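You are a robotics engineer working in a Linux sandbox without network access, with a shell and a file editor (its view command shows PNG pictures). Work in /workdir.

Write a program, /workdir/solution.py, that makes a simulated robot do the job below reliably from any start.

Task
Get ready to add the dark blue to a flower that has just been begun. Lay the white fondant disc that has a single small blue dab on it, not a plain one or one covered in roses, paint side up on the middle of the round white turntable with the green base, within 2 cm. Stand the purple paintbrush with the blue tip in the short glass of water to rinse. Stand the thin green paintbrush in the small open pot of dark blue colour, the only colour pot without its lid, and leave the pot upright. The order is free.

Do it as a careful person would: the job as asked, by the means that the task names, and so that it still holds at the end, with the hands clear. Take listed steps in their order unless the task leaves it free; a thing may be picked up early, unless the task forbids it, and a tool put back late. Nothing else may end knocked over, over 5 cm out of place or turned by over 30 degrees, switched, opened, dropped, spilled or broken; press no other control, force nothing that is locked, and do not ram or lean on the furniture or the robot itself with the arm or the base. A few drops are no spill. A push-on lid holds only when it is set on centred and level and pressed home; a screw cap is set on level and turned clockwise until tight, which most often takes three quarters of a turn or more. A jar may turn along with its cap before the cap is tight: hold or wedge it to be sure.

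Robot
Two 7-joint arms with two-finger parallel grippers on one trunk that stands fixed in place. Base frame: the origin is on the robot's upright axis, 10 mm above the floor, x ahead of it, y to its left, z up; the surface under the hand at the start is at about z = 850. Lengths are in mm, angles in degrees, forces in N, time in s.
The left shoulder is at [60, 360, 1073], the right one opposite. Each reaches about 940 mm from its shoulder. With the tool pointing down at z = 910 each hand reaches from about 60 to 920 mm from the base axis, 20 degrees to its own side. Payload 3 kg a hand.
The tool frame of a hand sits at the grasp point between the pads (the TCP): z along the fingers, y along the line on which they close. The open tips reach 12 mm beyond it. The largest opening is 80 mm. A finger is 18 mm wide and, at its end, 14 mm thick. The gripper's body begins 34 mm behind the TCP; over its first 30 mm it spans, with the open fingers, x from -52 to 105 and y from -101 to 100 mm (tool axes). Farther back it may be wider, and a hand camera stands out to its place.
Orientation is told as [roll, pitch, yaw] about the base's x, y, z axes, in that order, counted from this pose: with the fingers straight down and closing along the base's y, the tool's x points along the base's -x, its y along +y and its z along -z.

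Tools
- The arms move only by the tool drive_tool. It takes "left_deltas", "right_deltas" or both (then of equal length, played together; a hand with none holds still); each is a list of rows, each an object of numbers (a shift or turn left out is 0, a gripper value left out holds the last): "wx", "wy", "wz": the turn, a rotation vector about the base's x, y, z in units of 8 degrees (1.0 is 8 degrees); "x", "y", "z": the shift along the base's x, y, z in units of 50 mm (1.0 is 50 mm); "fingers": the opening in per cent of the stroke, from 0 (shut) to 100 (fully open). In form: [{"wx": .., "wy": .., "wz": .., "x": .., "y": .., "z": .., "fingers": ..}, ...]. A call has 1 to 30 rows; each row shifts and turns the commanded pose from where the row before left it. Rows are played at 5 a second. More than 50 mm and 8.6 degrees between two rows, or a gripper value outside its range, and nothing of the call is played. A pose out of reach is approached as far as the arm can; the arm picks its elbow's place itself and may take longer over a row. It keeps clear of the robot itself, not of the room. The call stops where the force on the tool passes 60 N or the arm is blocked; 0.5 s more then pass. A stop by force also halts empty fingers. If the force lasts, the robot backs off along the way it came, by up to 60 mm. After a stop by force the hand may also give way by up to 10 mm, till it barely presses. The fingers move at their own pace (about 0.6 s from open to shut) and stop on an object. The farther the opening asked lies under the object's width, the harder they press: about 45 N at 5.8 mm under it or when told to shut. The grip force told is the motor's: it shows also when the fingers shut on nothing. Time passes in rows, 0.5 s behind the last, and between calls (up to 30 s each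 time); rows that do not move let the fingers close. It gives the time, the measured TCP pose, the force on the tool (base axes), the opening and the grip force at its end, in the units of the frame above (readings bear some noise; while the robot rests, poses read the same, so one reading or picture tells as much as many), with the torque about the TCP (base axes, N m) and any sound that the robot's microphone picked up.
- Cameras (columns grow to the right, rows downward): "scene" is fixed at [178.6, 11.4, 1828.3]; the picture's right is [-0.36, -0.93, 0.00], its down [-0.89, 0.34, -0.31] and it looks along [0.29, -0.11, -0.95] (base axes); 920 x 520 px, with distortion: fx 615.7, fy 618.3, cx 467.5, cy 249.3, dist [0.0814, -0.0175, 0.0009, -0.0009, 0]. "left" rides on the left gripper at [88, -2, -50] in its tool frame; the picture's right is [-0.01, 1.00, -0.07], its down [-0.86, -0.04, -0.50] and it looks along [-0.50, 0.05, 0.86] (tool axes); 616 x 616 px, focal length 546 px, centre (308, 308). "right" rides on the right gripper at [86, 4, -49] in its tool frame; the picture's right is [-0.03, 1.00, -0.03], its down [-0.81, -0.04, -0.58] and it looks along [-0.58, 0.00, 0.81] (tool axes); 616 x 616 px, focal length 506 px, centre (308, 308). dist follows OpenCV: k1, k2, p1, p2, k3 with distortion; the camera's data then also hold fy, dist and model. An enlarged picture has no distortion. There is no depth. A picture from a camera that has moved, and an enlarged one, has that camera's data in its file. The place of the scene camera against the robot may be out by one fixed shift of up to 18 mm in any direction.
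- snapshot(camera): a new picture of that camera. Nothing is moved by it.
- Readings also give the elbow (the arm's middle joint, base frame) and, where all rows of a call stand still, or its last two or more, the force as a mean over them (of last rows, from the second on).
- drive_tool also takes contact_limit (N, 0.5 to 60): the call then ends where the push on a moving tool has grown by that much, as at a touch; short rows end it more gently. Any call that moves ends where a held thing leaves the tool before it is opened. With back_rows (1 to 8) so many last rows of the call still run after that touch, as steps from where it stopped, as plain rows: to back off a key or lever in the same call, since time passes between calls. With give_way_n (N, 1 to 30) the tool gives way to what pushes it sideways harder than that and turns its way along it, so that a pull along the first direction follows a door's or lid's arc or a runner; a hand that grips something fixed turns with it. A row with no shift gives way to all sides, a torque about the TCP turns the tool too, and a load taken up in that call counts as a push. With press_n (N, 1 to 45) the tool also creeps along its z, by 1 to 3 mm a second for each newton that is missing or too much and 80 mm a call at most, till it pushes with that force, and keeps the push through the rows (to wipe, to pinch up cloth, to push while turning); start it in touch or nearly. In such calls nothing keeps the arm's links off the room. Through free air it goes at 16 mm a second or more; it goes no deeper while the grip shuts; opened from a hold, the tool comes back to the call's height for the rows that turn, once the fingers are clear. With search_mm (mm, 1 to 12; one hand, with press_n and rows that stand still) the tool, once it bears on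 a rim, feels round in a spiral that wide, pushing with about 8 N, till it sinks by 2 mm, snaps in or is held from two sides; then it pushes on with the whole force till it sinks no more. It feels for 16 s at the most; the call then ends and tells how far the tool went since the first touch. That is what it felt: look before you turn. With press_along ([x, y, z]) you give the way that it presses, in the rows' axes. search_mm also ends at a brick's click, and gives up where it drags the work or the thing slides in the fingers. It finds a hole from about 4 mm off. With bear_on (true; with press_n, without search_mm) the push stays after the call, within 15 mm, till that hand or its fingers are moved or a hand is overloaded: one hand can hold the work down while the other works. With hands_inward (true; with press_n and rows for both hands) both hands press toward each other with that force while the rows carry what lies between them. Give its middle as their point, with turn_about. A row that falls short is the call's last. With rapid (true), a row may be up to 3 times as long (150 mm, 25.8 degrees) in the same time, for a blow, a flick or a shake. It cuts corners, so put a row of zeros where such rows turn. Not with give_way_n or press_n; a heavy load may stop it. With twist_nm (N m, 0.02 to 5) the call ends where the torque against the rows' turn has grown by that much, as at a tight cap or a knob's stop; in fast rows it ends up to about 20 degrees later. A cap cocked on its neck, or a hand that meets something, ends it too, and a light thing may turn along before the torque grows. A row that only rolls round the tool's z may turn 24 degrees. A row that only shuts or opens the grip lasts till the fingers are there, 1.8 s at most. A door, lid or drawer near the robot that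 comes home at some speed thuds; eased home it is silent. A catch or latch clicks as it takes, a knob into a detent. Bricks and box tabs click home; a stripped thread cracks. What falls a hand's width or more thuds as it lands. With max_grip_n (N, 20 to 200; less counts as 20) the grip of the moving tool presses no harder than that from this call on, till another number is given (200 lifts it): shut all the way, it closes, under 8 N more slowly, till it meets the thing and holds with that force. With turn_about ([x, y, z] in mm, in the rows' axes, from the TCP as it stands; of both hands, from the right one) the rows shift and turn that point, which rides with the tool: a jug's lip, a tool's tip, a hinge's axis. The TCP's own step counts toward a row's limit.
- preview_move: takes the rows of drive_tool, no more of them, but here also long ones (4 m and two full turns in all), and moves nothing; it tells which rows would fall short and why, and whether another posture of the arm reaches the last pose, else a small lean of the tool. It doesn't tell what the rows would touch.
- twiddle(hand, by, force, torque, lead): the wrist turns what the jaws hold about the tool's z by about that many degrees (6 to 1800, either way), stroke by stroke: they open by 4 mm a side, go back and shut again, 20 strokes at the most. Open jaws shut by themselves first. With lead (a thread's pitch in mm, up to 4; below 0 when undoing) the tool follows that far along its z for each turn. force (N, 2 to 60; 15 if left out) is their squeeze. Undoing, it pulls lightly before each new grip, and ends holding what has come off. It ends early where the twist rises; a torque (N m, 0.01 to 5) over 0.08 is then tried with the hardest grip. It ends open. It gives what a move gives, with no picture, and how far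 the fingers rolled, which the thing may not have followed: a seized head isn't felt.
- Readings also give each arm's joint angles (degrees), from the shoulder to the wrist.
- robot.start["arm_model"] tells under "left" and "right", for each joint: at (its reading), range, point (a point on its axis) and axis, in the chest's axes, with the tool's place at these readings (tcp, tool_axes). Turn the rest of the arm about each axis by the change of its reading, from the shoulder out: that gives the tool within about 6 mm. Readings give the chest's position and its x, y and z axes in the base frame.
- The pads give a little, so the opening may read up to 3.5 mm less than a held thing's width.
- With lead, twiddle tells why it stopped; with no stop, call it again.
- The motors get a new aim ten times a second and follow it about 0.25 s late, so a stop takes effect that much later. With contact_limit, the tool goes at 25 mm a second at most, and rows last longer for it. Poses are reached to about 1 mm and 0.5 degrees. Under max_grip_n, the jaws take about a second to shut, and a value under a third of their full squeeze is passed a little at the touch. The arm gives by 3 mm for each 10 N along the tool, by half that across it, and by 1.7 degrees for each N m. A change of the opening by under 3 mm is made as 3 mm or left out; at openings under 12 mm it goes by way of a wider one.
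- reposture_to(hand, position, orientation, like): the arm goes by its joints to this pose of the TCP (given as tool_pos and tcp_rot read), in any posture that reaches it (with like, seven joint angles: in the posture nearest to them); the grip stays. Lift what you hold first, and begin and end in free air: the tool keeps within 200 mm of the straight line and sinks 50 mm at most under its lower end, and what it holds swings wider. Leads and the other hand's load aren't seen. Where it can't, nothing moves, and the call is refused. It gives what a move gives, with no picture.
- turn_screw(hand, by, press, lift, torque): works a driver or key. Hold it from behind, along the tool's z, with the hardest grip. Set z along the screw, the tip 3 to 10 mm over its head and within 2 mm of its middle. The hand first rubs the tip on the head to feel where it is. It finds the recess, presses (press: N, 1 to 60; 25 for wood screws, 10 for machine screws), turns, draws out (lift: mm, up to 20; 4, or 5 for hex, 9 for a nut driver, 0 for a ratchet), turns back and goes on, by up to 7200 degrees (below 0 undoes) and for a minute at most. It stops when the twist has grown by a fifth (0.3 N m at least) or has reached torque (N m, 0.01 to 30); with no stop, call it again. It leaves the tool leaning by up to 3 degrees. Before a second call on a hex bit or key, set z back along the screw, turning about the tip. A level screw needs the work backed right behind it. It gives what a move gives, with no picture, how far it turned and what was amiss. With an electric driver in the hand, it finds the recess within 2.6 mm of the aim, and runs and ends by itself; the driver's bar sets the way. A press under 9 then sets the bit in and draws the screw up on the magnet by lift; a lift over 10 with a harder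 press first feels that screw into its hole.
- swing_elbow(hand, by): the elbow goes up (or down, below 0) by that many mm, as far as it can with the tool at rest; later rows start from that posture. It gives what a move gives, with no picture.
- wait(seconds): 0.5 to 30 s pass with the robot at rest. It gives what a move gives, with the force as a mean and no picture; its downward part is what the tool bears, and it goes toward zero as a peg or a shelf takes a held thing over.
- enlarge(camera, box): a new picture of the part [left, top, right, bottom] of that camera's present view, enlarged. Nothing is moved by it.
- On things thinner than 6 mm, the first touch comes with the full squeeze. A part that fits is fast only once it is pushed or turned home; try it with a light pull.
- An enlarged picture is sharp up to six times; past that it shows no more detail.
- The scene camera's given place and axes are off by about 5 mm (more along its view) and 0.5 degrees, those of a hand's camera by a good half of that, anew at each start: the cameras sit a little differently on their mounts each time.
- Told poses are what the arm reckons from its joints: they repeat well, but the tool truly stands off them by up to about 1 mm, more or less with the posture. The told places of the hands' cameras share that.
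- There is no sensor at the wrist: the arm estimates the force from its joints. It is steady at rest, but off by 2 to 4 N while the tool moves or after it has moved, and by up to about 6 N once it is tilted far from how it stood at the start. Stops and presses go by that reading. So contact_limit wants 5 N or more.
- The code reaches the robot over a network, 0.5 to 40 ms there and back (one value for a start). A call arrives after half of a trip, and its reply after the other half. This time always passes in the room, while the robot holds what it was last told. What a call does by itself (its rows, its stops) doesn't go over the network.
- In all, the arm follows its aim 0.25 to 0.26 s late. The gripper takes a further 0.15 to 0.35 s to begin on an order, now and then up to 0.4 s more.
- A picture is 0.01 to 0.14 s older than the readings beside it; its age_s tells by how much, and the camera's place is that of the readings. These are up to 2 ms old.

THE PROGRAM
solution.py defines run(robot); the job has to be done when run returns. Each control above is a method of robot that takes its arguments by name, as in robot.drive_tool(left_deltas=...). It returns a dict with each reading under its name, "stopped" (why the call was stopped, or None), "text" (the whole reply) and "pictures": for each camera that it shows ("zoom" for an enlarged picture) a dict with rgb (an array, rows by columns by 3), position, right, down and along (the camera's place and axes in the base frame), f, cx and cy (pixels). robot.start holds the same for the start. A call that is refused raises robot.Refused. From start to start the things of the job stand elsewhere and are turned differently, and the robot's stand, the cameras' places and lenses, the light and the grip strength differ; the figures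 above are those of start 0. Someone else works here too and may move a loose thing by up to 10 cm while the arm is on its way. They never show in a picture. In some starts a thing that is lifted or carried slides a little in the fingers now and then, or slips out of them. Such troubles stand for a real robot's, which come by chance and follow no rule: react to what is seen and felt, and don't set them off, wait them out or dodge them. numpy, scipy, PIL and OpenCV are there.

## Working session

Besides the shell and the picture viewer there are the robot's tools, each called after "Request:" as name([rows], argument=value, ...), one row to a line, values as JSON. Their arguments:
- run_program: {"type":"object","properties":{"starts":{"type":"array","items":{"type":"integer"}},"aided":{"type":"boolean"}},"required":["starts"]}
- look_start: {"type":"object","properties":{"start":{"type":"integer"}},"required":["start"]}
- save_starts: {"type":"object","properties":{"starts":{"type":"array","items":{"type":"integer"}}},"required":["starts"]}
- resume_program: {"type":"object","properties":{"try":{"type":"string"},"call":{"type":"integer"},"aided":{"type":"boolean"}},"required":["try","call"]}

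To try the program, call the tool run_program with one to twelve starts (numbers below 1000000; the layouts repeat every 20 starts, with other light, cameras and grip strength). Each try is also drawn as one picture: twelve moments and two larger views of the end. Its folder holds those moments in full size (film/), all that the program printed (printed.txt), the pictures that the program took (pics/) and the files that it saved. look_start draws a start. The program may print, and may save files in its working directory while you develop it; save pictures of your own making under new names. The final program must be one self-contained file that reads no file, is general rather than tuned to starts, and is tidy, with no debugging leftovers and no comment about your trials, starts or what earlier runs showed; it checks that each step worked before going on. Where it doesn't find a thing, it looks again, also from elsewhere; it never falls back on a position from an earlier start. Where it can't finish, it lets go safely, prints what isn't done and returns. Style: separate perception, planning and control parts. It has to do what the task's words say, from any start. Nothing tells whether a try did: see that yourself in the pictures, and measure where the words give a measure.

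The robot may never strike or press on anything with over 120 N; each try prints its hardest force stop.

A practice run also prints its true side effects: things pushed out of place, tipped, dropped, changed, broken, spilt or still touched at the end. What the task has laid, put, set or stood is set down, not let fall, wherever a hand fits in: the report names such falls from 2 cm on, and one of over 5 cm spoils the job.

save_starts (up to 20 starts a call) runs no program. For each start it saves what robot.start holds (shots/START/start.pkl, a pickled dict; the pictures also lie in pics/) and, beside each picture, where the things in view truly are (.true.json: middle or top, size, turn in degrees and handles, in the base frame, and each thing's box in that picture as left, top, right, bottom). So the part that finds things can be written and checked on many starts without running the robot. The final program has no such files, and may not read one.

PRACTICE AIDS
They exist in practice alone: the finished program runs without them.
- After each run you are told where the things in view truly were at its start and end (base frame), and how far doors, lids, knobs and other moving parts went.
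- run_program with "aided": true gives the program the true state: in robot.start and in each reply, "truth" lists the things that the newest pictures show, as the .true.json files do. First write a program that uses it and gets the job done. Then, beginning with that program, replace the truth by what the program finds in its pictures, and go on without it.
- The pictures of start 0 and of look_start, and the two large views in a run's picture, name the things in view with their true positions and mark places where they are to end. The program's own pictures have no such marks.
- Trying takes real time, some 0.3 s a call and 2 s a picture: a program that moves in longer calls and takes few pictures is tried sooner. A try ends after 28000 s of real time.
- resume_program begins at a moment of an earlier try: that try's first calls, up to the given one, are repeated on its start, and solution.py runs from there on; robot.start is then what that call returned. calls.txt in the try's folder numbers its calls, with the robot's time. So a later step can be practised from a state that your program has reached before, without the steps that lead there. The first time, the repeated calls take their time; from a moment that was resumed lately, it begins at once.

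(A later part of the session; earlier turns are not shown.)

```bash
cd /workdir && sed -n 920,1400p solution.py
```

```text
        """The thing's kind, and the turntable if it lies on that."""
        return (thing.kind, TURNTABLE) if thing.foot_z > self.table_z + 30 else (thing.kind,)

    def may_be_fallen_disc(self, blank):
        """Whether a blank disc has newly turned up near where the dabbed one fell."""
        known = any(other.kind is PLAIN_DISC and other.same_as(blank, 25) for other in self.others)
        return DISC in self.falls and blank.same_as(self.falls[DISC], 250) and not known

    def set_relief(self, raised, bare):
        for thing in self.things.values():
            if isinstance(thing, Round) and thing.kind is not DISC:
                raised = raised[level_gap(raised, thing.centre) > thing.kind.girth + 20]
        self.clutter, self.bare = raised, bare


@dataclass
class Choice:
    """A pose for one hand and what it costs; with it, where the thing concerned will then be."""
    cost: float
    hand: str
    pose: Pose
    outcome: object = None


def cheapest(choices):
    return min((c for c in choices if c and np.isfinite(c.cost)), key=lambda choice: choice.cost, default=None)


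def shortfall(room, wanted, least):
    """Nothing with the wanted room, 1 with none, and infinite under the least."""
    return np.where(room < least, np.inf, np.maximum(1 - room / wanted, 0) ** 2)


def room_between(these, those):
    """The least gap between each set of balls in a stack and one other set."""
    if not these.shape[-2] or not len(those):
        return np.full(these.shape[:-2], np.inf)
    flat = these.reshape(-1, 4)
    gaps = (distance.cdist(flat[:, :3], those[:, :3]) - those[:, 3]).min(1) - flat[:, 3]
    return gaps.reshape(these.shape[:-1]).min(-1)


def room_for_boxes(poses, boxes, balls):
    """For each pose, the least gap between boxes in its frame and a set of balls."""
    boxes = np.array(boxes, float)
    middles, halves = boxes.mean(2)[:, None], np.ptp(boxes, axis=2)[:, None] / 2
    bounds = boxes[..., 0].min(0) - 45, boxes[..., 1].max(0) + 45
    room = []
    for pose in poses:
        local = pose.to_local(balls[:, :3])
        near = ((local + balls[:, 3:] > bounds[0]) & (local - balls[:, 3:] < bounds[1])).all(1)
        beyond = np.abs(local[near] - middles) - halves
        gaps = np.linalg.norm(np.maximum(beyond, 0), axis=2) + np.minimum(beyond.max(2), 0) - balls[near, 3]
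        room.append(gaps.min(initial=45.0))
    return np.array(room)


def grasp_pose(point, support_z, yaw, pitch):
    """Fingertips on the support round a point.  Pitch leans the hand so that its camera's side rises."""
    ahead = -heading(yaw)
    axes = axes_from(ahead * cos(pitch) + UP * sin(pitch), ahead * sin(pitch) - UP * cos(pitch))
    corner = np.clip(-pitch / 15, -1, 1) * (FINGER_HALF_WIDTH - 2)
    pad = axes @ [corner, 0, FINGER_REACH - 2]
    over_support = FINGER_REACH * cos(pitch) + FINGER_HALF_WIDTH * abs(sin(pitch))
    return Pose(at_height(point - pad, support_z + over_support), axes)


def grasp_likeness(one, other):
    """1 for two grasps that put the fingers in the same places, falling to 0 as they differ."""
    angle = np.degrees(np.arccos(min(1, *np.abs((one.axes * other.axes).sum(0)))))
    return np.exp(-np.hypot(angle, np.linalg.norm(one.origin - other.origin)) / 25)


def camera_pose(target, reach, yaw, slant):
    along = heading(yaw) * sin(slant) - UP * cos(slant)
    return Pose(target - reach * along, axes_from(heading(yaw + 90), along))


def standing_brush(kind, vessel, towards, lean, off_centre, over_floor=0.0):
    """A brush in a vessel, leaning towards a bearing and passing the mouth that far off its centre."""
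    way = -(UP * cos(lean) + heading(towards) * sin(lean))
    depth = vessel.kind.height - vessel.kind.floor - over_floor
    tip = vessel.centre + off_centre * heading(towards) + way * depth / cos(lean)
    return Brush(kind, tip - kind.head * way, way)


class Planner:
    """Chooses poses and ways by reach and by the room they leave."""

    BRUSH_OPENING = 18.0
    # A brush goes into a vessel by stages: (lean, distance off centre at the mouth, height of the tip over the bottom).
    # In the low pot it has to be let go just as it will rest, or it topples out over the rim.
    STAGES = {POT: ((20, 1.5, 46), (22, 1.5, 7), (35, POT.rest, 0)),
              GLASS: ((25, 14, 84), (25, 14, 50), (25, 14, 1.5))}
    RESTING_LEAN = 37.0
    HOVER = 55.0
    SKIM = 25.0
    RELAY_COST = 3.0
    HAND_OVER_DEPTH = 3.0   # where the disc's painted face lies along the tool of the hand that takes it over
    SURVEY = ((520, 230, 470, 0, 16), (560, 130, 440, -85, 30), (620, 170, 430, -160, 8), (520, -40, 450, -40, 14))

    def __init__(self, arms, mounts, upper_sight, layout):
        self.arms, self.mounts, self.upper_sight, self.layout = arms, mounts, upper_sight, layout

    # ---- fixed poses

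    def rest(self, hand):
        return Pose(self.arms[hand].shoulder + [240, 0, 160], TOOL_DOWN)

    def survey(self, hand, variant=0):
        """High views of the hand's half of the table and of the middle, from several sides."""
        side = self.arms[hand].side
        shift = 70 * heading(120.0 * variant) if variant else np.zeros(3)
        poses = [camera_pose(np.array([x, side * y, self.layout.table_z]) + shift, reach, side * yaw, slant)
                 @ self.mounts[hand].inverse() for x, y, reach, yaw, slant in self.SURVEY]
        return [pose for pose, slack in zip(poses, self.arms[hand].solve(poses)[1]) if slack > 0]

    # ---- costs

    def robot_balls(self, hand):
        """The other arm at rest, and both arms' columns."""
        spots = [(0, -60, -60), (0, 60, -60), (0, 0, -30), (90, 0, -70), (0, 0, -150), (0, 0, -240),
                 (90, -70, -210), (90, 70, -210), (220, 0, -210)]
        columns = [arm.shoulder - drop * UP for arm in self.arms.values() for drop in (0, 110, 220)]
        resting = self.rest(other_hand(hand)).to_base(spots)
        return np.concatenate([as_balls(resting, 85), as_balls(np.array(columns), 95)])

    def rooms(self, hand, poses, opening, held=None, without=()):
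        """Per pose: slack in the joints, and room at the fingers, the body, the wrist and the held thing."""
        joints, slack = self.arms[hand].solve(poses)
        balls = np.concatenate([self.layout.balls(without), self.robot_balls(hand)])
        wrists = []
        for pose, points in zip(poses, joints):
            back = pose.to_base([(0, 0, -180), (0, 0, -245)])
            hinge = 70 * unit(np.cross(pose.axes[:, 2], points[5] - back[0]))
            forearm = points[5] + 0.3 * (points[3] - points[5])
            centres = np.vstack([back, points[5] + hinge, points[5] - hinge, forearm])
            wrists.append(as_balls(centres, (52, 52, 62, 62, 70)))
        wrists = np.array(wrists)
        corners = np.concatenate([box_corners(box) for box in HAND_BODY])
        lowest = np.array([pose.to_base(corners)[:, 2].min() for pose in poses])
        inside = np.minimum(WORK_AREA.y[1] - np.abs(wrists[..., 1]), WORK_AREA.x[1] - wrists[..., 0]) - wrists[..., 3]
        loads = np.array([held.carried(pose).balls() if held else np.zeros((0, 4)) for pose in poses])
        return {"slack": slack,
                "fingers": room_for_boxes(poses, finger_boxes(opening), balls),
                "body": np.minimum(room_for_boxes(poses, HAND_BODY, balls), lowest - self.layout.table_z),
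                "wrist": np.minimum(room_between(wrists, balls), inside.min(1)),
                "load": room_between(loads, balls)}

    def costs(self, hand, poses, opening, held=None, without=()):
        room = self.rooms(hand, poses, opening, held, without)
        unnamed = room_for_boxes(poses, list(HAND_BODY) + finger_boxes(opening), as_balls(self.layout.clutter, 0))
        return (2 * shortfall(room["slack"], 25, 2) + 6 * shortfall(room["fingers"], 14, 1.5)
                + 6 * shortfall(room["body"], 20, 4) + 4 * shortfall(room["wrist"], 40, 0)
                + 6 * shortfall(room["load"], 25, 8) + 5 * shortfall(np.maximum(unnamed, -5), 10, -np.inf))

    def standing_costs(self, hand, poses, opening, without):
        """The costs of poses that are reached from straight above."""
        stages = [pose.shifted(rise * UP) for rise in (0, 20, self.HOVER, 110) for pose in poses]
        return self.costs(hand, stages, opening, without=without).reshape(4, -1).max(0)

    def turn_costs(self, hand, start, poses):
        arm = self.arms[hand]
        yaws = arm.attitude(np.array([pose.origin for pose in poses]), np.array([pose.axes for pose in poses]))[1]
        return np.abs(yaws - arm.attitude(start.origin, start.axes)[1]) / 400

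    # ---- looking

    def look(self, hand, start, target, opening, held=None, unlike=()):
        """A close view of a point, past what the hand holds and from another side than earlier views."""
        poses, costs = [], []
        reaches = (200, 270) if isinstance(held, Brush) else (270, 340)
        tall = self.layout.balls()
        tall = tall[(tall[:, 2] > target[2] + 10) & (level_gap(tall, target) > 45)]
        for yaw, slant, reach in itertools.product(range(0, 360, 20), (14, 24, 34), reaches):
            camera = camera_pose(target, reach, yaw, slant)
            if held:
                camera.axes = camera.axes @ turn([0, 14, 0] if isinstance(held, Brush) else [-11, 0, 0])
            sight = as_balls(np.linspace(target, camera.origin, 14), 25)
            likeness = sum(np.exp(-np.linalg.norm(camera.origin - eye) / 80) for eye in unlike)
            poses.append(camera @ self.mounts[hand].inverse())
            costs.append(slant / 100 + reach / 250 + 2 * likeness + 0.5 * (room_between(sight, tall) < 0))
        costs = costs + self.costs(hand, poses, opening, held) + self.turn_costs(hand, start, poses)
        return cheapest(Choice(cost, hand, pose) for cost, pose in zip(costs, poses))

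    # ---- ways

    def way(self, hand, start, end, opening, held=None):
        """Up, across and down: the lowest way that is clear, and that takes no load over a vessel."""
        arm = self.arms[hand]
        vessels = [thing for kind, thing in self.layout.things.items() if held and kind in (GLASS, POT)]
        sideways = np.cross(UP, heading(bearing(end.origin - start.origin)))
        heights = (85 if held.kind is DISC else 115, 125, 160, 210, 260) if held else (180, 230, 290)
        options = []
        for height, detour in itertools.product(heights, (0, 90, -90, 160, -160)):
            top = [Pose(at_height(pose.origin, max(pose.origin[2], self.layout.table_z + height)), pose.axes)
                   for pose in (start, end)]
            if detour:
                top.insert(1, arm.between(*top, [0.5])[0].shifted(detour * sideways))
            poses = [pose for a, b in zip(top, top[1:]) for pose in arm.between(a, b, np.linspace(0, 1, 16))]
            room = {part: gaps.min() for part, gaps in self.rooms(hand, poses, opening, held).items()}
            cost = 10 * (room.pop("slack") < 0) + 10 * shortfall(min(room.values()), 18, -np.inf)
            for vessel in vessels:
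                gaps = level_gap([held.carried(pose).centre for pose in poses], vessel.centre)
                cost += gaps.min() < min(vessel.kind.girth + 45, gaps[0] - 5, gaps[-1] - 5)
            options.append((cost + 0.02 * len(options), top + [end]))
            if cost < 0.02:
                break
        return min(options, key=lambda option: option[0])[1]

    # ---- taking

    def opening_for(self, kind):
        return FULL_OPENING if kind is DISC else self.BRUSH_OPENING

    def sight_margins(self, hand, held):
        """By what angles a held brush's collar and tip lie inside the hand's own view."""
        seen = self.mounts[hand].to_local([held.collar, held.tip])
        return self.upper_sight[hand] + np.degrees(np.arctan2(seen[:, 1], seen[:, 2]))

    def disc_grasps(self, disc, any_way):
        for yaw, pitch in itertools.product(range(0, 360, 6), (0, -12, 15, 30, 42) if any_way else (0, -12, 15)):
            yield abs(pitch) / 10, grasp_pose(disc.centre, disc.foot_z, yaw, pitch)

    def brush_grasps(self, hand, brush, any_way):
        """Grasps of the handle that keep the collar in view, or, just to move the brush, whatever holds it."""
        pitches = (-18, -8, 5, 15, 22, 30, 36, 44)
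        if any_way:
            places = [(from_tip, -1) for from_tip in range(66, 144, 11)]
            places += [(from_tip, 1) for from_tip in range(32, 122, 11)]
            for (from_tip, sense), pitch in itertools.product(places, pitches):
                yield (abs(pitch - 15) / 40 + abs(from_tip - 76) / 60,
                       grasp_pose(brush.point(from_tip), brush.foot_z, bearing(sense * brush.way), pitch))
            return
        for from_tip, pitch in itertools.product(range(74, 130, 6), pitches):
            pose = grasp_pose(brush.point(from_tip), brush.foot_z, bearing(-brush.way), pitch)
            collar_margin, tip_margin = self.sight_margins(hand, brush.carried(pose.inverse()))
            yield (abs(pitch - 30) / 40 + abs(from_tip - 92) / 60 + shortfall(collar_margin, 8, 3)
                   + np.clip(-tip_margin / 20, 0, 0.3), pose)

    def grasps(self, hand, thing, any_way):
        """The clear ways for that hand to take the thing, the cheapest first.  Those like a failed one cost more."""
        options = self.disc_grasps(thing, any_way) if thing.kind is DISC else self.brush_grasps(hand, thing, any_way)
        costs, poses = zip(*options)
        costs = costs + self.standing_costs(hand, poses, self.opening_for(thing.kind), self.layout.with_support(thing))
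        for failed in self.layout.failed_grasps:
            costs += [1.5 * grasp_likeness(failed, pose) for pose in poses]
        return [Choice(costs[index], hand, poses[index]) for index in np.argsort(costs) if np.isfinite(costs[index])]

    def grasp_to_deliver(self, thing):
        """The cheapest grasp, counted together with the delivery that follows it."""
        best = None
        for hand in HANDS:
            tried = []
            for grasp in self.grasps(hand, thing, any_way=False):
                held = thing.carried(grasp.pose.inverse())
                if best and grasp.cost + 0.2 > best.cost:
                    break
                if any(np.allclose(held.centre, centre, atol=0.1) for centre in tried):
                    continue
                tried.append(held.centre)
                put = self.delivery(hand, grasp.pose, held)
                if put:
                    best = cheapest([best, Choice(grasp.cost + put.cost, hand, grasp.pose, put.outcome)])
        return best

    def grasp_for(self, thing):
        """A grasp that allows the delivery, or, where that is too tight, one to move the thing: it has no outcome."""
        direct = self.grasp_to_deliver(thing)
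        if direct and direct.cost < self.RELAY_COST:
            return direct
        loose = cheapest(grasp for hand in HANDS for grasp in self.grasps(hand, thing, any_way=True)[:1])
        aside = loose and self.set_aside(loose.hand, loose.pose, thing.carried(loose.pose.inverse()))
        onward = aside and self.grasp_to_deliver(aside.outcome)
        return cheapest([direct, onward and replace(loose, cost=loose.cost + onward.cost + self.RELAY_COST)])

    def lift(self, grasp, held):
        """Poses that raise the held thing a little and draw it from under the turntable's rim, if it lies there."""
        raised, turntable = grasp.shifted(20 * UP), self.layout.things.get(TURNTABLE)
        if not turntable or grasp.origin[2] > turntable.centre[2]:
            return [raised]
        inmost = min(held.carried(grasp).balls()[:, :3], key=lambda point: level_gap(point, turntable.centre))
        overlap = max(TURNTABLE.girth + 6 - level_gap(inmost, turntable.centre), 0)
        return [raised, raised.shifted(overlap * heading(bearing(inmost - turntable.centre)))]

    # ---- turning the disc over

    def hand_over(self, giver, grasp, held):
        """Where to hold the disc out on edge.  The outcome is where the other hand takes it, with crossed jaws."""
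        side = self.arms[giver].side
        giving = turn([-90 * side, 0, 0]) @ turn(UP * (90 * side - lean_and_yaw(grasp.axes)[1])) @ grasp.axes
        taking = tool_axes([90 * side, 0, 0], 0)
        choices = []
        for x, y, height in itertools.product((440, 520, 600), (-90, 0, 90), (200, 280)):
            spot = np.array([x, y, self.layout.table_z + height])
            poses = (Pose(spot - giving @ held.centre, giving),
                     Pose(spot, taking).backed(DISC.height + self.HAND_OVER_DEPTH))
            cost = height / 200 + shortfall(level_gap(self.layout.balls(), spot).min(), 120, 0)
            for hand, pose in zip((giver, other_hand(giver)), poses):
                cost += self.costs(hand, [pose, pose.backed(self.HOVER)], FULL_OPENING).max()
            choices.append(Choice(cost, giver, *poses))
        return cheapest(choices)

    # ---- putting

    def laid(self, grasp, held, spot, support_z, step):
        """Poses that lay the held thing on a spot as it lay when taken, but for a turn about the upright."""
        lying = held.carried(grasp)
        centre = at_height(spot, lying.centre[2] - lying.foot_z + support_z)
        turned = [turn(UP * angle) @ grasp.axes for angle in range(0, 360, step)]
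        return [Pose(centre - axes @ held.centre, axes) for axes in turned]

    def delivery(self, hand, grasp, held):
        """The pose in which to let go of the held thing at its destination."""
        place = self.layout.things[DESTINATION[held.kind]]
        if isinstance(held, Brush):
            return self.insertion(hand, grasp, held, place)
        poses = self.laid(grasp, held, place.centre, place.centre[2], 15)
        costs = self.standing_costs(hand, poses, FULL_OPENING, (DISC, TURNTABLE)) + self.turn_costs(hand, grasp, poses)
        return cheapest(Choice(cost, hand, pose, held.carried(pose)) for cost, pose in zip(costs, poses))

    def inserted(self, held, vessel, towards):
        """The poses for the stages of a held brush, from over the vessel's mouth down to its bottom."""
        poses = []
        for lean, off_centre, over_floor in self.STAGES[vessel.kind]:
            brush = standing_brush(held.kind, vessel, towards, lean, off_centre, over_floor)
            wanted = axes_from(brush.way, heading(towards) * cos(lean) - UP * sin(lean))
            axes = wanted @ axes_from(held.way, unit(np.cross(held.way, [0, 1, 0]))).T
            poses.append(Pose(brush.tip - axes @ held.tip, axes))
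        return poses

    def insertion(self, hand, grasp, held, vessel):
        """The best bearing for the brush to lean to: clear for the hand, and out of the way afterwards."""
        bearings = range(0, 360, 20)
        stages = list(zip(*(self.inserted(held, vessel, towards) for towards in bearings)))
        down = stages[-1]
        poses = [pose for stage in stages for pose in stage] + [pose.backed(self.HOVER) for pose in down]
        costs = self.costs(hand, poses, self.BRUSH_OPENING, without=(held.kind,)).reshape(-1, len(down)).max(0)
        resting = [standing_brush(held.kind, vessel, towards, self.RESTING_LEAN, vessel.kind.rest)
                   for towards in bearings]
        shafts = np.array([brush.balls()[6:] for brush in resting])
        costs += 3 * shortfall(room_between(shafts, self.layout.balls((held.kind, vessel.kind))), 40, 0)
        costs += self.turn_costs(hand, grasp, down)
        for kind, thing in self.layout.things.items():
            if kind not in (held.kind, vessel.kind, DISC, TURNTABLE):
                costs += 1.5 * shortfall(level_gap(shafts[:, -1], thing.centre), 220, 0)
        return cheapest(Choice(cost, hand, pose, brush) for cost, pose, brush in zip(costs, down, resting))

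    def set_aside(self, hand, grasp, held):
        """A pose in which to lay the held thing on bare table, roomy and in easy reach of both arms."""
        layout = self.layout
        spots = Grid((380, 660), (-240, 240), 20).points(layout.table_z).reshape(-1, 3)
        crowd = np.concatenate([layout.balls((held.kind,))[:, :3], layout.clutter, [[0, 0, 0]]])
        room = distance.cdist(spots[:, :2], crowd[:, :2]).min(1)
        bareness = (distance.cdist(spots, layout.bare) < 60).sum(1)
        spot_costs = 4 * shortfall(room, 160, 45) + level_gap(spots, (470, 0)) / 200 + shortfall(bareness, 150, 20)
        choices = []
        for index in np.argsort(spot_costs)[:12:3]:
            poses = self.laid(grasp, held, spots[index], layout.table_z, 30)
            lying = [held.carried(pose) for pose in poses]
            footprints = np.array([thing.balls() for thing in lying]) * [1, 1, 0, 1]
            gaps = room_between(footprints, as_balls(crowd * [1, 1, 0], 0))
            costs = (spot_costs[index] + 3 * shortfall(gaps, 80, 8) + self.turn_costs(hand, grasp, poses)
                     + self.standing_costs(hand, poses, self.opening_for(held.kind), (held.kind,)))
            choices += [Choice(cost, hand, pose, thing) for cost, pose, thing in zip(costs, poses, lying)]
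        return cheapest(choices)

    def brush_order(self, kinds):
        """The order in which the first brush, once it stands, hinders the second least."""
        def cost(order):
            layout = replace(self.layout, things=dict(self.layout.things))
            planner, total = Planner(self.arms, self.mounts, self.upper_sight, layout), 0.0
            for kind in order:
                known = kind in layout.things and DESTINATION[kind] in layout.things
                choice = known and planner.grasp_for(layout.things[kind])
                total += choice.cost if choice else 20.0
                if choice and choice.outcome:
                    layout.things[kind] = choice.outcome
            return total

        return list(min(itertools.permutations(kinds), key=cost)) if len(kinds) > 1 else list(kinds)


# =============================================================================
# Control
# =============================================================================

class Trouble(Exception):
    """A step did not work out."""


class Impossible(Trouble):
    """Trying the same again would not help."""


class Rig:
    """The robot's moves, grips and pictures, in terms of poses."""

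    ROWS_PER_SECOND = 5
    TOUCH_FORCE = 6.0
    GUARD_FORCE = 9.0
    REST_POSTURE = [0, -57, 0, 140, 0, 97, 0]

    def __init__(self, robot):
        self.robot = robot
        self.reading = robot.start
        self.calibration = Calibration()

    def pose(self, hand):
        attitude = Rotation.from_euler("xyz", self.reading[hand + "_tcp_rot"], degrees=True).as_matrix()
        return Pose(np.array(self.reading[hand + "_tool_pos"], float), attitude @ TOOL_DOWN)

    def opening(self, hand):
        return self.reading[hand + "_gripper_width"]

    def grip_force(self, hand):
        return self.reading[hand + "_finger_force"]

    def view(self, camera, picture=None):
        picture = picture or self.robot.snapshot(camera=camera)["pictures"][camera]
        hand = (self.pose(camera), self.opening(camera)) if camera in HANDS else ()
        return self.calibration.apply(View(camera, picture, *hand))

    def drive(self, hand, rows, **options):
        """Play the rows; tell why they stopped early, if they did."""
        for first in range(0, len(rows), 30):
            try:
                self.reading = self.robot.drive_tool(**{hand + "_deltas": rows[first:first + 30]}, **options)
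            except self.robot.Refused as refusal:
                raise Trouble(f"a move was refused: {refusal}") from refusal
            if self.reading["stopped"]:
                return self.reading["stopped"]
        return None

    @staticmethod
    def rows_through(poses):
        steps = [np.r_[(b.origin - a.origin) / 50, turn_between(a.axes, b.axes) / 8] for a, b in zip(poses, poses[1:])]
        return [dict(zip(("x", "y", "z", "wx", "wy", "wz"), step.tolist())) for step in steps]

    def follow(self, hand, arm, way, speed, **options):
        """Go through the poses, easing in and out of each leg; tell why that stopped early, if it did."""
        poses = [self.pose(hand)]
        for end in way:
            length, turning = np.linalg.norm(end.origin - poses[-1].origin), arm.turning(poses[-1], end)
            if length > 0.2 or turning > 0.3:
                count = int(max(length * self.ROWS_PER_SECOND / speed, turning / min(8.0, 2 + speed / 30))) + 1
                paces = np.r_[0.5, np.ones(count - 1), 0.5]
                poses += arm.between(poses[-1], end, np.cumsum(paces) / count)
        return self.drive(hand, self.rows_through(poses) + [{}], **options)

    def is_at(self, hand, pose):
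        now = self.pose(hand)
        shift, turning = now.origin - pose.origin, turn_between(now.axes, pose.axes)
        return np.linalg.norm(shift) <= 3.5 and np.linalg.norm(turning) <= 2.5

    def move(self, hand, arm, way, speed, guarded=False):
        """Follow the way, correct a miss once unless something stopped the hand, and check the arrival."""
        options = {"contact_limit": self.GUARD_FORCE} if guarded else {}
        stopped = self.follow(hand, arm, way, speed, **options)
        if not stopped and not self.is_at(hand, way[-1]):
            stopped = self.follow(hand, arm, way[-1:], speed, **options)
        if not self.is_at(hand, way[-1]):
            raise Trouble(stopped or f"the {hand} hand fell short of its pose")

    def winding(self, hand):
        """On ways round the table the upper arm winds about its own axis, towards the joints' ends."""
        return abs(self.reading[hand + "_joint angles"][2])

    def unwind(self, hand):
        if self.winding(hand) > 15:
            with suppress(self.robot.Refused):
                self.reading = self.robot.reposture_to(
                    hand=hand, position=self.reading[hand + "_tool_pos"],
                    orientation=self.reading[hand + "_tcp_rot"], like=self.REST_POSTURE)

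    def touch_down(self, hand, z):
        """Creep down until the fingers touch, at about that height of the tool.  An early touch has to repeat."""
        pace = 0.6
        over = self.pose(hand).origin[2] - z
        for attempt in range(3):
            count = max(1, int((over + 7) / pace))
```

```bash
cd /workdir && sed -n 1400,1916p solution.py
```

```text
            count = max(1, int((over + 7) / pace))
            touched = self.drive(hand, [{"z": -pace / 50}] * count, contact_limit=self.TOUCH_FORCE)
            before, over = over, self.pose(hand).origin[2] - z
            if over < -5.5 and not touched:
                raise Trouble("the fingers met nothing where a surface was expected")
            if over < 2 or (over < 5 and attempt and before - over < 0.4):
                return
        raise Trouble("the fingers met something on the way down")

    def nudge(self, hand, up):
        self.drive(hand, [{"z": up / 50}])

    def set_opening(self, hand, opening):
        self.drive(hand, [{"fingers": float(np.clip(100 * opening / FULL_OPENING, 0, 100))}])

    def grip(self, hand, opening=0.0):
        """Close to that opening and wait for the jaws to come to rest."""
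        self.set_opening(hand, opening)
        for _ in range(4):
            before = self.opening(hand)
            self.drive(hand, [{}])
            if abs(self.opening(hand) - before) < 0.35:
                return

    def tighten(self, hand, force):
        """Close by the jaws' smallest step if they hold with less than that force; tell whether they reach it."""
        if self.grip_force(hand) < force:
            self.grip(hand, self.opening(hand) - 3)
        return self.grip_force(hand) >= force

    def release(self, hand, opening):
        for _ in range(3):
            self.set_opening(hand, opening)
            if self.opening(hand) > opening - 3:
                return
        raise Trouble(f"the {hand} fingers do not open")


# =============================================================================
# The job
# =============================================================================

@dataclass
class Hold:
    """What the working hand holds, in its tool frame, and the pose in which it was taken."""
    grasp: Pose
    thing: object
    deliverable: bool
    ferrule: float = None   # of a brush: how long its ferrule looked at first


class Job:
    """One hand works at a time while the other rests."""

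    TRIES = 7

    def __init__(self, robot):
        self.rig = Rig(robot)
        self.layout = Layout()
        self.hand = None
        self.hold = None
        self.last_view = None
        self.done = set()
        start = robot.start
        chest = Pose(np.array(start["chest position"], float), np.array(start["chest axes"], float).T)
        self.arms = {hand: Arm(start["arm_model"][hand], chest) for hand in HANDS}
        self.first_views = {hand: self.rig.view(hand, start["pictures"][hand]) for hand in HANDS}
        self.planner = self.make_planner()

    def make_planner(self):
        views = {hand: self.rig.calibration.apply(view) for hand, view in self.first_views.items()}
        mounts = {hand: view.tool.inverse() @ view.pose for hand, view in views.items()}
        upper_sight = {hand: np.degrees(np.arctan2(view.middle[1], view.focal[1])) for hand, view in views.items()}
        return Planner(self.arms, mounts, upper_sight, self.layout)

    # ---- moving

    @property
    def pose(self):
        return self.rig.pose(self.hand)

    @property
    def held(self):
        return self.hold.thing if self.hold else None

    def move(self, *way, speed=60, guarded=False):
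        self.rig.move(self.hand, self.arms[self.hand], way, speed, guarded)
        self.check_hold()

    def travel(self, end):
        way = self.planner.way(self.hand, self.pose, end, self.rig.opening(self.hand), self.held)
        self.move(*way, speed=120 if self.hold else 220)

    def retire(self):
        self.travel(self.planner.rest(self.hand))
        self.rig.unwind(self.hand)

    def use(self, hand):
        if self.hand not in (None, hand):
            self.retire()
        self.hand = hand

    def check_hold(self):
        """Take up slack in the grip.  If the load has left the fingers, reckon it to lie below them."""
        if self.hold and not (self.rig.tighten(self.hand, 0.8) and self.rig.opening(self.hand) > 2.5):
            lying = self.held.carried(self.hold.grasp)
            shift = at_height(self.pose.to_base(self.held.centre) - lying.centre, self.layout.table_z - lying.foot_z)
            self.layout.things[lying.kind] = self.layout.falls[lying.kind] = lying.shifted(shift)
            self.hold = None
            raise Trouble(f"the {lying.kind.name} has left the fingers")

    def withdraw(self):
        """After trouble: note whether the load is still there, rise clear of the table's things and ease the arm."""
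        with suppress(Trouble):
            self.check_hold()
        if self.hand and self.pose.origin[2] < self.layout.table_z + 110:
            with suppress(Trouble):
                self.move(Pose(at_height(self.pose.origin, self.layout.table_z + 115), self.pose.axes))
        if self.hand and self.rig.winding(self.hand) > 60:
            with suppress(Trouble):
                self.retire()

    # ---- looking

    def own_view(self, past_load=True):
        view = self.rig.view(self.hand)
        if self.hold and past_load:
            outline = self.held.carried(self.hold.grasp).balls()[:, :3]
            margins = box_corners([(-5, 5)] * 3 if isinstance(self.held, Brush) else [(-2, 2)] * 3)
            view.hide(self.pose.to_base(self.hold.grasp.to_local(outline)[:, None] + margins).reshape(-1, 3))
        return view

    def survey_views(self, variant):
        views = []
        for hand in [self.hand] if self.hold else HANDS:
            self.use(hand)
            for pose in self.planner.survey(hand, variant):
                with suppress(Trouble):
                    self.travel(pose)
                views.append(self.own_view())
        if not self.hold:
            self.use(None)
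        return views + [self.rig.view("scene")]

    def survey(self):
        """Calibrate the cameras on the table and find everything on it."""
        for hand in sorted(HANDS, key=lambda hand: abs(self.rig.pose(hand).origin[1]), reverse=True):
            self.use(hand)
        self.use(None)
        views = self.survey_views(0)
        if not self.rig.calibration.fit(views):
            views += self.survey_views(1)
            if not self.rig.calibration.fit(views):
                raise Trouble("the views of the table do not agree")
        self.planner = self.make_planner()
        layout = self.layout
        layout.table_z = self.rig.calibration.table_z
        for kind in itertools.chain(*DESTINATION.items()):
            for thing in find_in_all(views, kind, layout.table_z)[:1]:
                layout.things[kind] = thing
        others = [thing for kind in (PLAIN_DISC, *OTHER_BRUSHES) for thing in find_in_all(views, kind, layout.table_z)]
        layout.others = [other for other in others
                         if all(level_gap(other.centre, thing.centre) > 15 for thing in layout.things.values())]
        layout.set_relief(*relief(views, layout.table_z))

    def look_at(self, target, unlike=()):
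        """A close view of a point, by the hand that is best placed for it."""
        choices = []
        for hand in [self.hand] if self.hold else HANDS:
            choice = self.planner.look(hand, self.rig.pose(hand), target, self.rig.opening(hand), self.held, unlike)
            choices.append(choice and replace(choice, cost=choice.cost + (hand != self.hand)))
        choice = cheapest(choices)
        if choice:
            self.use(choice.hand)
            self.travel(choice.pose)
        self.last_view = self.own_view() if choice else self.rig.view("scene")
        self.note_moves(self.last_view)
        return self.last_view

    def note_moves(self, view):
        """Follow the tall things, should someone have moved them."""
        for kind in TALL:
            known = self.layout.things.get(kind)
            found = [thing for thing in find(view, kind, self.layout.table_z) if thing.score > 0.8]
            still_there = known and any(thing.same_as(known, 8) for thing in found)
            if found and not still_there and (not known or found[0].same_as(known, 130)):
                self.layout.things[kind] = found[0]

    def sightings(self, views, kind):
        """Things of that kind in the views; what can be carried may also lie on the turntable."""
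        found = find_in_all(views, kind, self.layout.table_z)
        turntable = self.layout.things.get(TURNTABLE)
        if turntable and kind not in TALL:
            found = [thing for thing in find_in_all(views, kind, turntable.centre[2])
                     if level_gap(thing.centre, turntable.centre) < TURNTABLE.radius] + found
        if kind is DISC and not found:
            found = [replace(blank, kind=DISC, overturned=True) for blank in self.sightings(views, PLAIN_DISC)
                     if self.layout.may_be_fallen_disc(blank)]
        return found

    def leads(self, kind):
        """Places worth a close look: where the thing was last seen, then what wider views turn up."""
        if kind in self.layout.things:
            yield self.layout.things[kind]
        yield from self.sightings([self.rig.view("scene")], kind)[:2]
        for variant in (0, 1, 2):
            yield from self.sightings(self.survey_views(variant), kind)[:2]

    def locate(self, kind):
        """Find the thing anew, from close by and in the middle of the picture."""
        for lead in self.leads(kind):
            target, eyes = lead.centre, []
            for _ in range(3):
                view = self.look_at(target, eyes)
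                found = self.sightings([view], kind)
                if not found:
                    eyes.append(view.pose.origin)
                    if len(eyes) == 2:
                        break
                    continue
                self.layout.things[kind] = thing = min(found, key=lambda thing: level_gap(thing.centre, target))
                if level_gap(thing.centre, target) < 30:
                    return thing
                target = thing.centre
        self.layout.things.pop(kind, None)
        raise Impossible(f"the {kind.name} is nowhere to be seen")

    # ---- taking

    def choose_grasp(self, thing):
        choice = self.planner.grasp_for(thing)
        if not choice:
            raise Impossible(f"there is no clear way to take the {thing.kind.name}")
        return choice

    def offset_in_sight(self, thing):
        """How far the thing under the hand lies from where it is thought to."""
        view = self.own_view()
        for kind, tall in self.layout.things.items():
            if kind in TALL and kind not in self.layout.with_support(thing):
                view.hide(tall.balls()[:, :3])
        offset = disc_offset(view, thing) if thing.kind is DISC else BrushStrip(view, thing).offset()
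        if offset is None or np.linalg.norm(offset) > 7:
            raise Trouble(f"the {thing.kind.name} is not under the hand")
        return offset

    def take(self, kind):
        """Find the thing, choose a grasp, pick it up and lift it off its support."""
        if DESTINATION[kind] not in self.layout.things:
            self.locate(DESTINATION[kind])
        likely = kind in self.layout.things and self.planner.grasp_for(self.layout.things[kind])
        if likely:
            self.use(likely.hand)
        thing = self.locate(kind)
        choice = self.choose_grasp(thing)
        self.use(choice.hand)
        try:
            self.hold = self.pick(thing, choice.pose, deliverable=bool(choice.outcome))
        except Trouble:
            self.layout.failed_grasps.append(choice.pose)
            self.rig.release(self.hand, self.planner.opening_for(kind))
            raise
        del self.layout.things[kind]
        self.move(*self.planner.lift(self.pose, self.held), speed=30)

    def pick(self, thing, grasp, deliverable):
        """Come down on the thing, making sure at each height that it still lies there, and grip it."""
        is_disc = thing.kind is DISC
        self.rig.set_opening(self.hand, self.planner.opening_for(thing.kind))
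        self.travel(grasp.shifted(Planner.HOVER * UP))
        for height, speed in ((14, 25), (4, 10)):
            offset = self.offset_in_sight(thing)
            thing, grasp = thing.shifted(offset), grasp.shifted(offset)
            self.move(grasp.shifted(height * UP), speed=speed, guarded=True)
        self.rig.touch_down(self.hand, grasp.origin[2])
        self.rig.nudge(self.hand, up=-0.8 if is_disc else 0.4)
        held = thing.shifted(self.offset_in_sight(thing)).carried(self.pose.inverse())
        if is_disc:
            self.grip_disc(self.hand)
            return Hold(self.pose, replace(held, centre=held.centre * [1, 0, 1]), deliverable)
        held, ferrule = self.grip_brush(held, collar_in_view=deliverable)
        return Hold(self.pose, held, deliverable, ferrule)

    def grip_disc(self, hand):
        """Find the lightest squeeze that holds.  The jaws make no small steps, so each one starts from open."""
        for squeeze in FONDANT_SQUEEZES:
            self.rig.grip(hand, 2 * DISC.radius - squeeze)
            if self.rig.grip_force(hand) > 2:
                return
            self.rig.release(hand, FULL_OPENING)
        raise Trouble("the fingers did not close on the disc")

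    def grip_brush(self, brush, collar_in_view):
        self.rig.grip(self.hand)
        if not 2.5 < self.rig.opening(self.hand) < 11:
            raise Trouble(f"the fingers did not close on the {brush.kind.name}")
        brush = replace(brush, collar=brush.collar * [1, 0, 1], way=unit(brush.way * [1, 0, 1]))
        if not collar_in_view:
            return brush, None
        trace = self.trace_in_hand(brush, 20)
        return brush.shifted(trace.slide * brush.way), trace.ferrule

    def trace_in_hand(self, held, reach):
        trace = BrushStrip(self.own_view(past_load=False), held.carried(self.pose)).trace(reach)
        if not trace:
            raise Trouble(f"the {held.kind.name} can't be made out in the fingers")
        return trace

    def review_brush(self):
        """Follow a slide of the brush through the fingers.  A turn in them shows in the ferrule's length."""
        trace = self.trace_in_hand(self.held, 20)
        if trace.ferrule and self.hold.ferrule and abs(trace.ferrule - self.hold.ferrule) > 1.8:
            raise Trouble(f"the {self.held.kind.name} has turned in the fingers")
        self.hold.thing = self.held.shifted(trace.slide * self.held.way)

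    def review_dipped_brush(self):
        """Inside a vessel the brush shows less well: follow only a small and distinct slide of its collar."""
        with suppress(Trouble):
            self.hold.thing = self.held.shifted(self.trace_in_hand(self.held, 5).slide * self.held.way)

    # ---- turning the disc over

    def take_over(self, taker, pose):
        self.rig.move(taker, self.arms[taker], [pose], speed=25, guarded=True)
        self.grip_disc(taker)
        if not self.rig.tighten(taker, 3):
            raise Trouble(f"the {taker} hand has no firm hold of the disc")
        lying = replace(self.held.carried(self.hold.grasp), overturned=False)
        grasp = grasp_pose(lying.centre, lying.foot_z, 0, 0)
        self.hand, self.hold = taker, Hold(grasp, lying.carried(grasp.inverse()), deliverable=True)

    def pass_on(self, pose):
        """Let the other hand take the disc if it sees the dab.  The hand that is left empty goes to rest."""
        taker = other_hand(self.hand)
        try:
            self.rig.release(taker, FULL_OPENING)
            self.rig.move(taker, self.arms[taker], [pose.backed(Planner.HOVER)], speed=220)
            self.check_hold()
            if shows_dab_ahead(self.rig.view(taker), Planner.HOVER + Planner.HAND_OVER_DEPTH):
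                self.take_over(taker, pose)
        finally:
            empty = other_hand(self.hand)
            self.rig.release(empty, FULL_OPENING)
            self.rig.tighten(self.hand, 1.5)
            way = [self.rig.pose(empty).backed(Planner.HOVER), self.planner.rest(empty)]
            self.rig.move(empty, self.arms[empty], way, speed=180)
        self.check_hold()

    def turn_over(self):
        """Pass the disc from hand to hand.  One that is blank on both sides is put back."""
        choice = self.planner.hand_over(self.hand, self.hold.grasp, self.held)
        if not choice:
            raise Impossible("there is no room to turn the disc over")
        self.travel(choice.pose)
        self.pass_on(choice.outcome)
        if self.held.overturned:
            self.lay(self.hold.grasp)
            self.layout.others.append(replace(self.layout.things.pop(DISC), kind=PLAIN_DISC))
            raise Trouble("that was a plain disc")

    # ---- putting

    def lay(self, pose, place=None):
        """Set the held thing down flat, on the table or on a place whose rim is watched; let go and rise."""
        self.travel(pose.shifted(Planner.SKIM * UP))
        for height, speed in ((14, 25), (4, 10)):
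            if place:
                self.check_rim(place, 0.12)
            self.move(pose.shifted(height * UP), speed=speed, guarded=True)
        self.rig.touch_down(self.hand, pose.origin[2])
        self.rig.nudge(self.hand, up=0.6)
        self.let_go(self.held.carried(self.pose))
        self.move(self.pose.shifted(Planner.HOVER * UP), speed=40)

    def let_go(self, outcome):
        self.rig.release(self.hand, self.planner.opening_for(outcome.kind))
        self.hold = None
        self.layout.things[outcome.kind] = outcome

    def set_aside(self):
        choice = self.planner.set_aside(self.hand, self.hold.grasp, self.held)
        pose = choice.pose if choice else self.hold.grasp
        try:
            self.lay(pose)
        except Trouble:
            self.layout.bare = self.layout.bare[level_gap(self.layout.bare, pose.origin) > 90]
            raise

    def choose_delivery(self):
        choice = self.planner.delivery(self.hand, self.hold.grasp, self.held)
        if not choice:
            self.hold.deliverable = False
            raise Trouble(f"the {self.held.kind.name} has to be taken in another way")
        return choice

    def check_rim(self, place, least_seen):
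        """Make sure that the place's rim shows where it should, if that share of it is in view from above."""
        view = self.own_view()
        from_above = view.pose.origin[2] > place.centre[2] + 30
        ring = from_above and fit_ring(view, place.kind, place.centre, reach=6, least_seen=least_seen)
        if ring and not (ring.score > 0.55 and ring.same_as(place, 6 + place.kind.radius / 30)):
            raise Trouble(f"the {place.kind.name} is not where it was")

    def deliver_disc(self, look_first):
        if self.held.overturned:
            self.turn_over()
        turntable = self.locate(TURNTABLE) if look_first else self.layout.things[TURNTABLE]
        self.lay(self.choose_delivery().pose, turntable)

    def deliver_brush(self):
        vessel = self.locate(DESTINATION[self.held.kind])
        self.review_brush()
        outcome = self.choose_delivery().outcome
        towards = bearing(-outcome.way)
        self.travel(self.planner.inserted(self.held, vessel, towards)[0].shifted(20 * UP))
        way_in = [self.pose]
        try:
            for stage in range(len(Planner.STAGES[vessel.kind])):
                review = self.review_dipped_brush if stage > 1 else self.review_brush
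                review()
                self.move(self.planner.inserted(self.held, vessel, towards)[stage], speed=20, guarded=True)
                way_in.append(self.pose)
                self.check_rim(vessel, 0.3)
        except Trouble:
            with suppress(Trouble):
                self.check_hold()
            with suppress(Trouble):
                self.move(*(way_in[::-1] if self.hold else [self.pose.backed(Planner.HOVER)]), speed=30)
            raise
        self.let_go(outcome)
        self.move(self.pose.backed(Planner.HOVER), speed=50)

    # ---- checking

    def disc_on(self, turntable, views):
        discs = [disc for disc in find(views[-1], DISC, turntable.centre[2]) if disc.same_as(turntable, 12)]
        return discs[0] if discs else None

    def is_done(self, kind):
        """Whether the thing shows in its place, looked at from up to three sides."""
        place = self.locate(DESTINATION[kind])
        views = [self.last_view]
        while True:
            thing = self.disc_on(place, views) if kind is DISC else find_standing_brush(views, kind, place)
            if thing:
                self.layout.things[kind] = thing
            if thing or len(views) == 3:
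                return bool(thing)
            views.append(self.look_at(place.centre, [view.pose.origin for view in views]))

    def may_be_done(self, kind):
        thing, place = self.layout.things.get(kind), self.layout.things.get(DESTINATION[kind])
        return bool(thing and place and level_gap(thing.centre, place.centre) < 70)

    # ---- the whole

    def carry(self, kind):
        """One try.  A thing that could not be delivered twice running is laid down to be taken anew."""
        fresh = not self.hold
        if fresh:
            self.take(kind)
        deliverable, self.hold.deliverable = self.hold.deliverable, self.hold.deliverable and fresh
        if not deliverable:
            self.set_aside()
        elif kind is DISC:
            self.deliver_disc(look_first=not fresh)
        else:
            self.deliver_brush()

    def bring(self, kind):
        """Take the thing to its destination, unless it shows there already; try until it does."""
        self.done.discard(kind)
        for tries_left in range(self.TRIES, -1, -1):
            try:
                if self.may_be_done(kind) and self.is_done(kind):
                    self.done.add(kind)
                    break
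                if tries_left:
                    self.carry(kind)
            except Trouble as trouble:
                print(f"{kind.name}: {trouble}")
                self.withdraw()
                if isinstance(trouble, Impossible):
                    break
        self.free_the_hand()

    def free_the_hand(self):
        for _ in range(self.TRIES):
            if self.hold:
                try:
                    self.set_aside()
                except Trouble:
                    self.withdraw()

    def work(self):
        """Do each part, then go over them all once more, since a later part may have undone an earlier one."""
        self.survey()
        self.bring(DISC)
        brushes = self.planner.brush_order([PURPLE_BRUSH, GREEN_BRUSH])
        for kind in brushes + [DISC] + brushes:
            self.bring(kind)

    def stand_clear(self):
        self.free_the_hand()
        with suppress(Trouble):
            self.use(None)


def run(robot):
    job = Job(robot)
    try:
        job.work()
    except Exception as trouble:   # whatever went wrong, the load is still put down and the outcome told
        print(f"Stopped: {trouble}")
    job.stand_clear()
    for kind, place in DESTINATION.items():
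        print(f"{'Done' if kind in job.done else 'Not done'}: {kind.name} to {place.name}")
```

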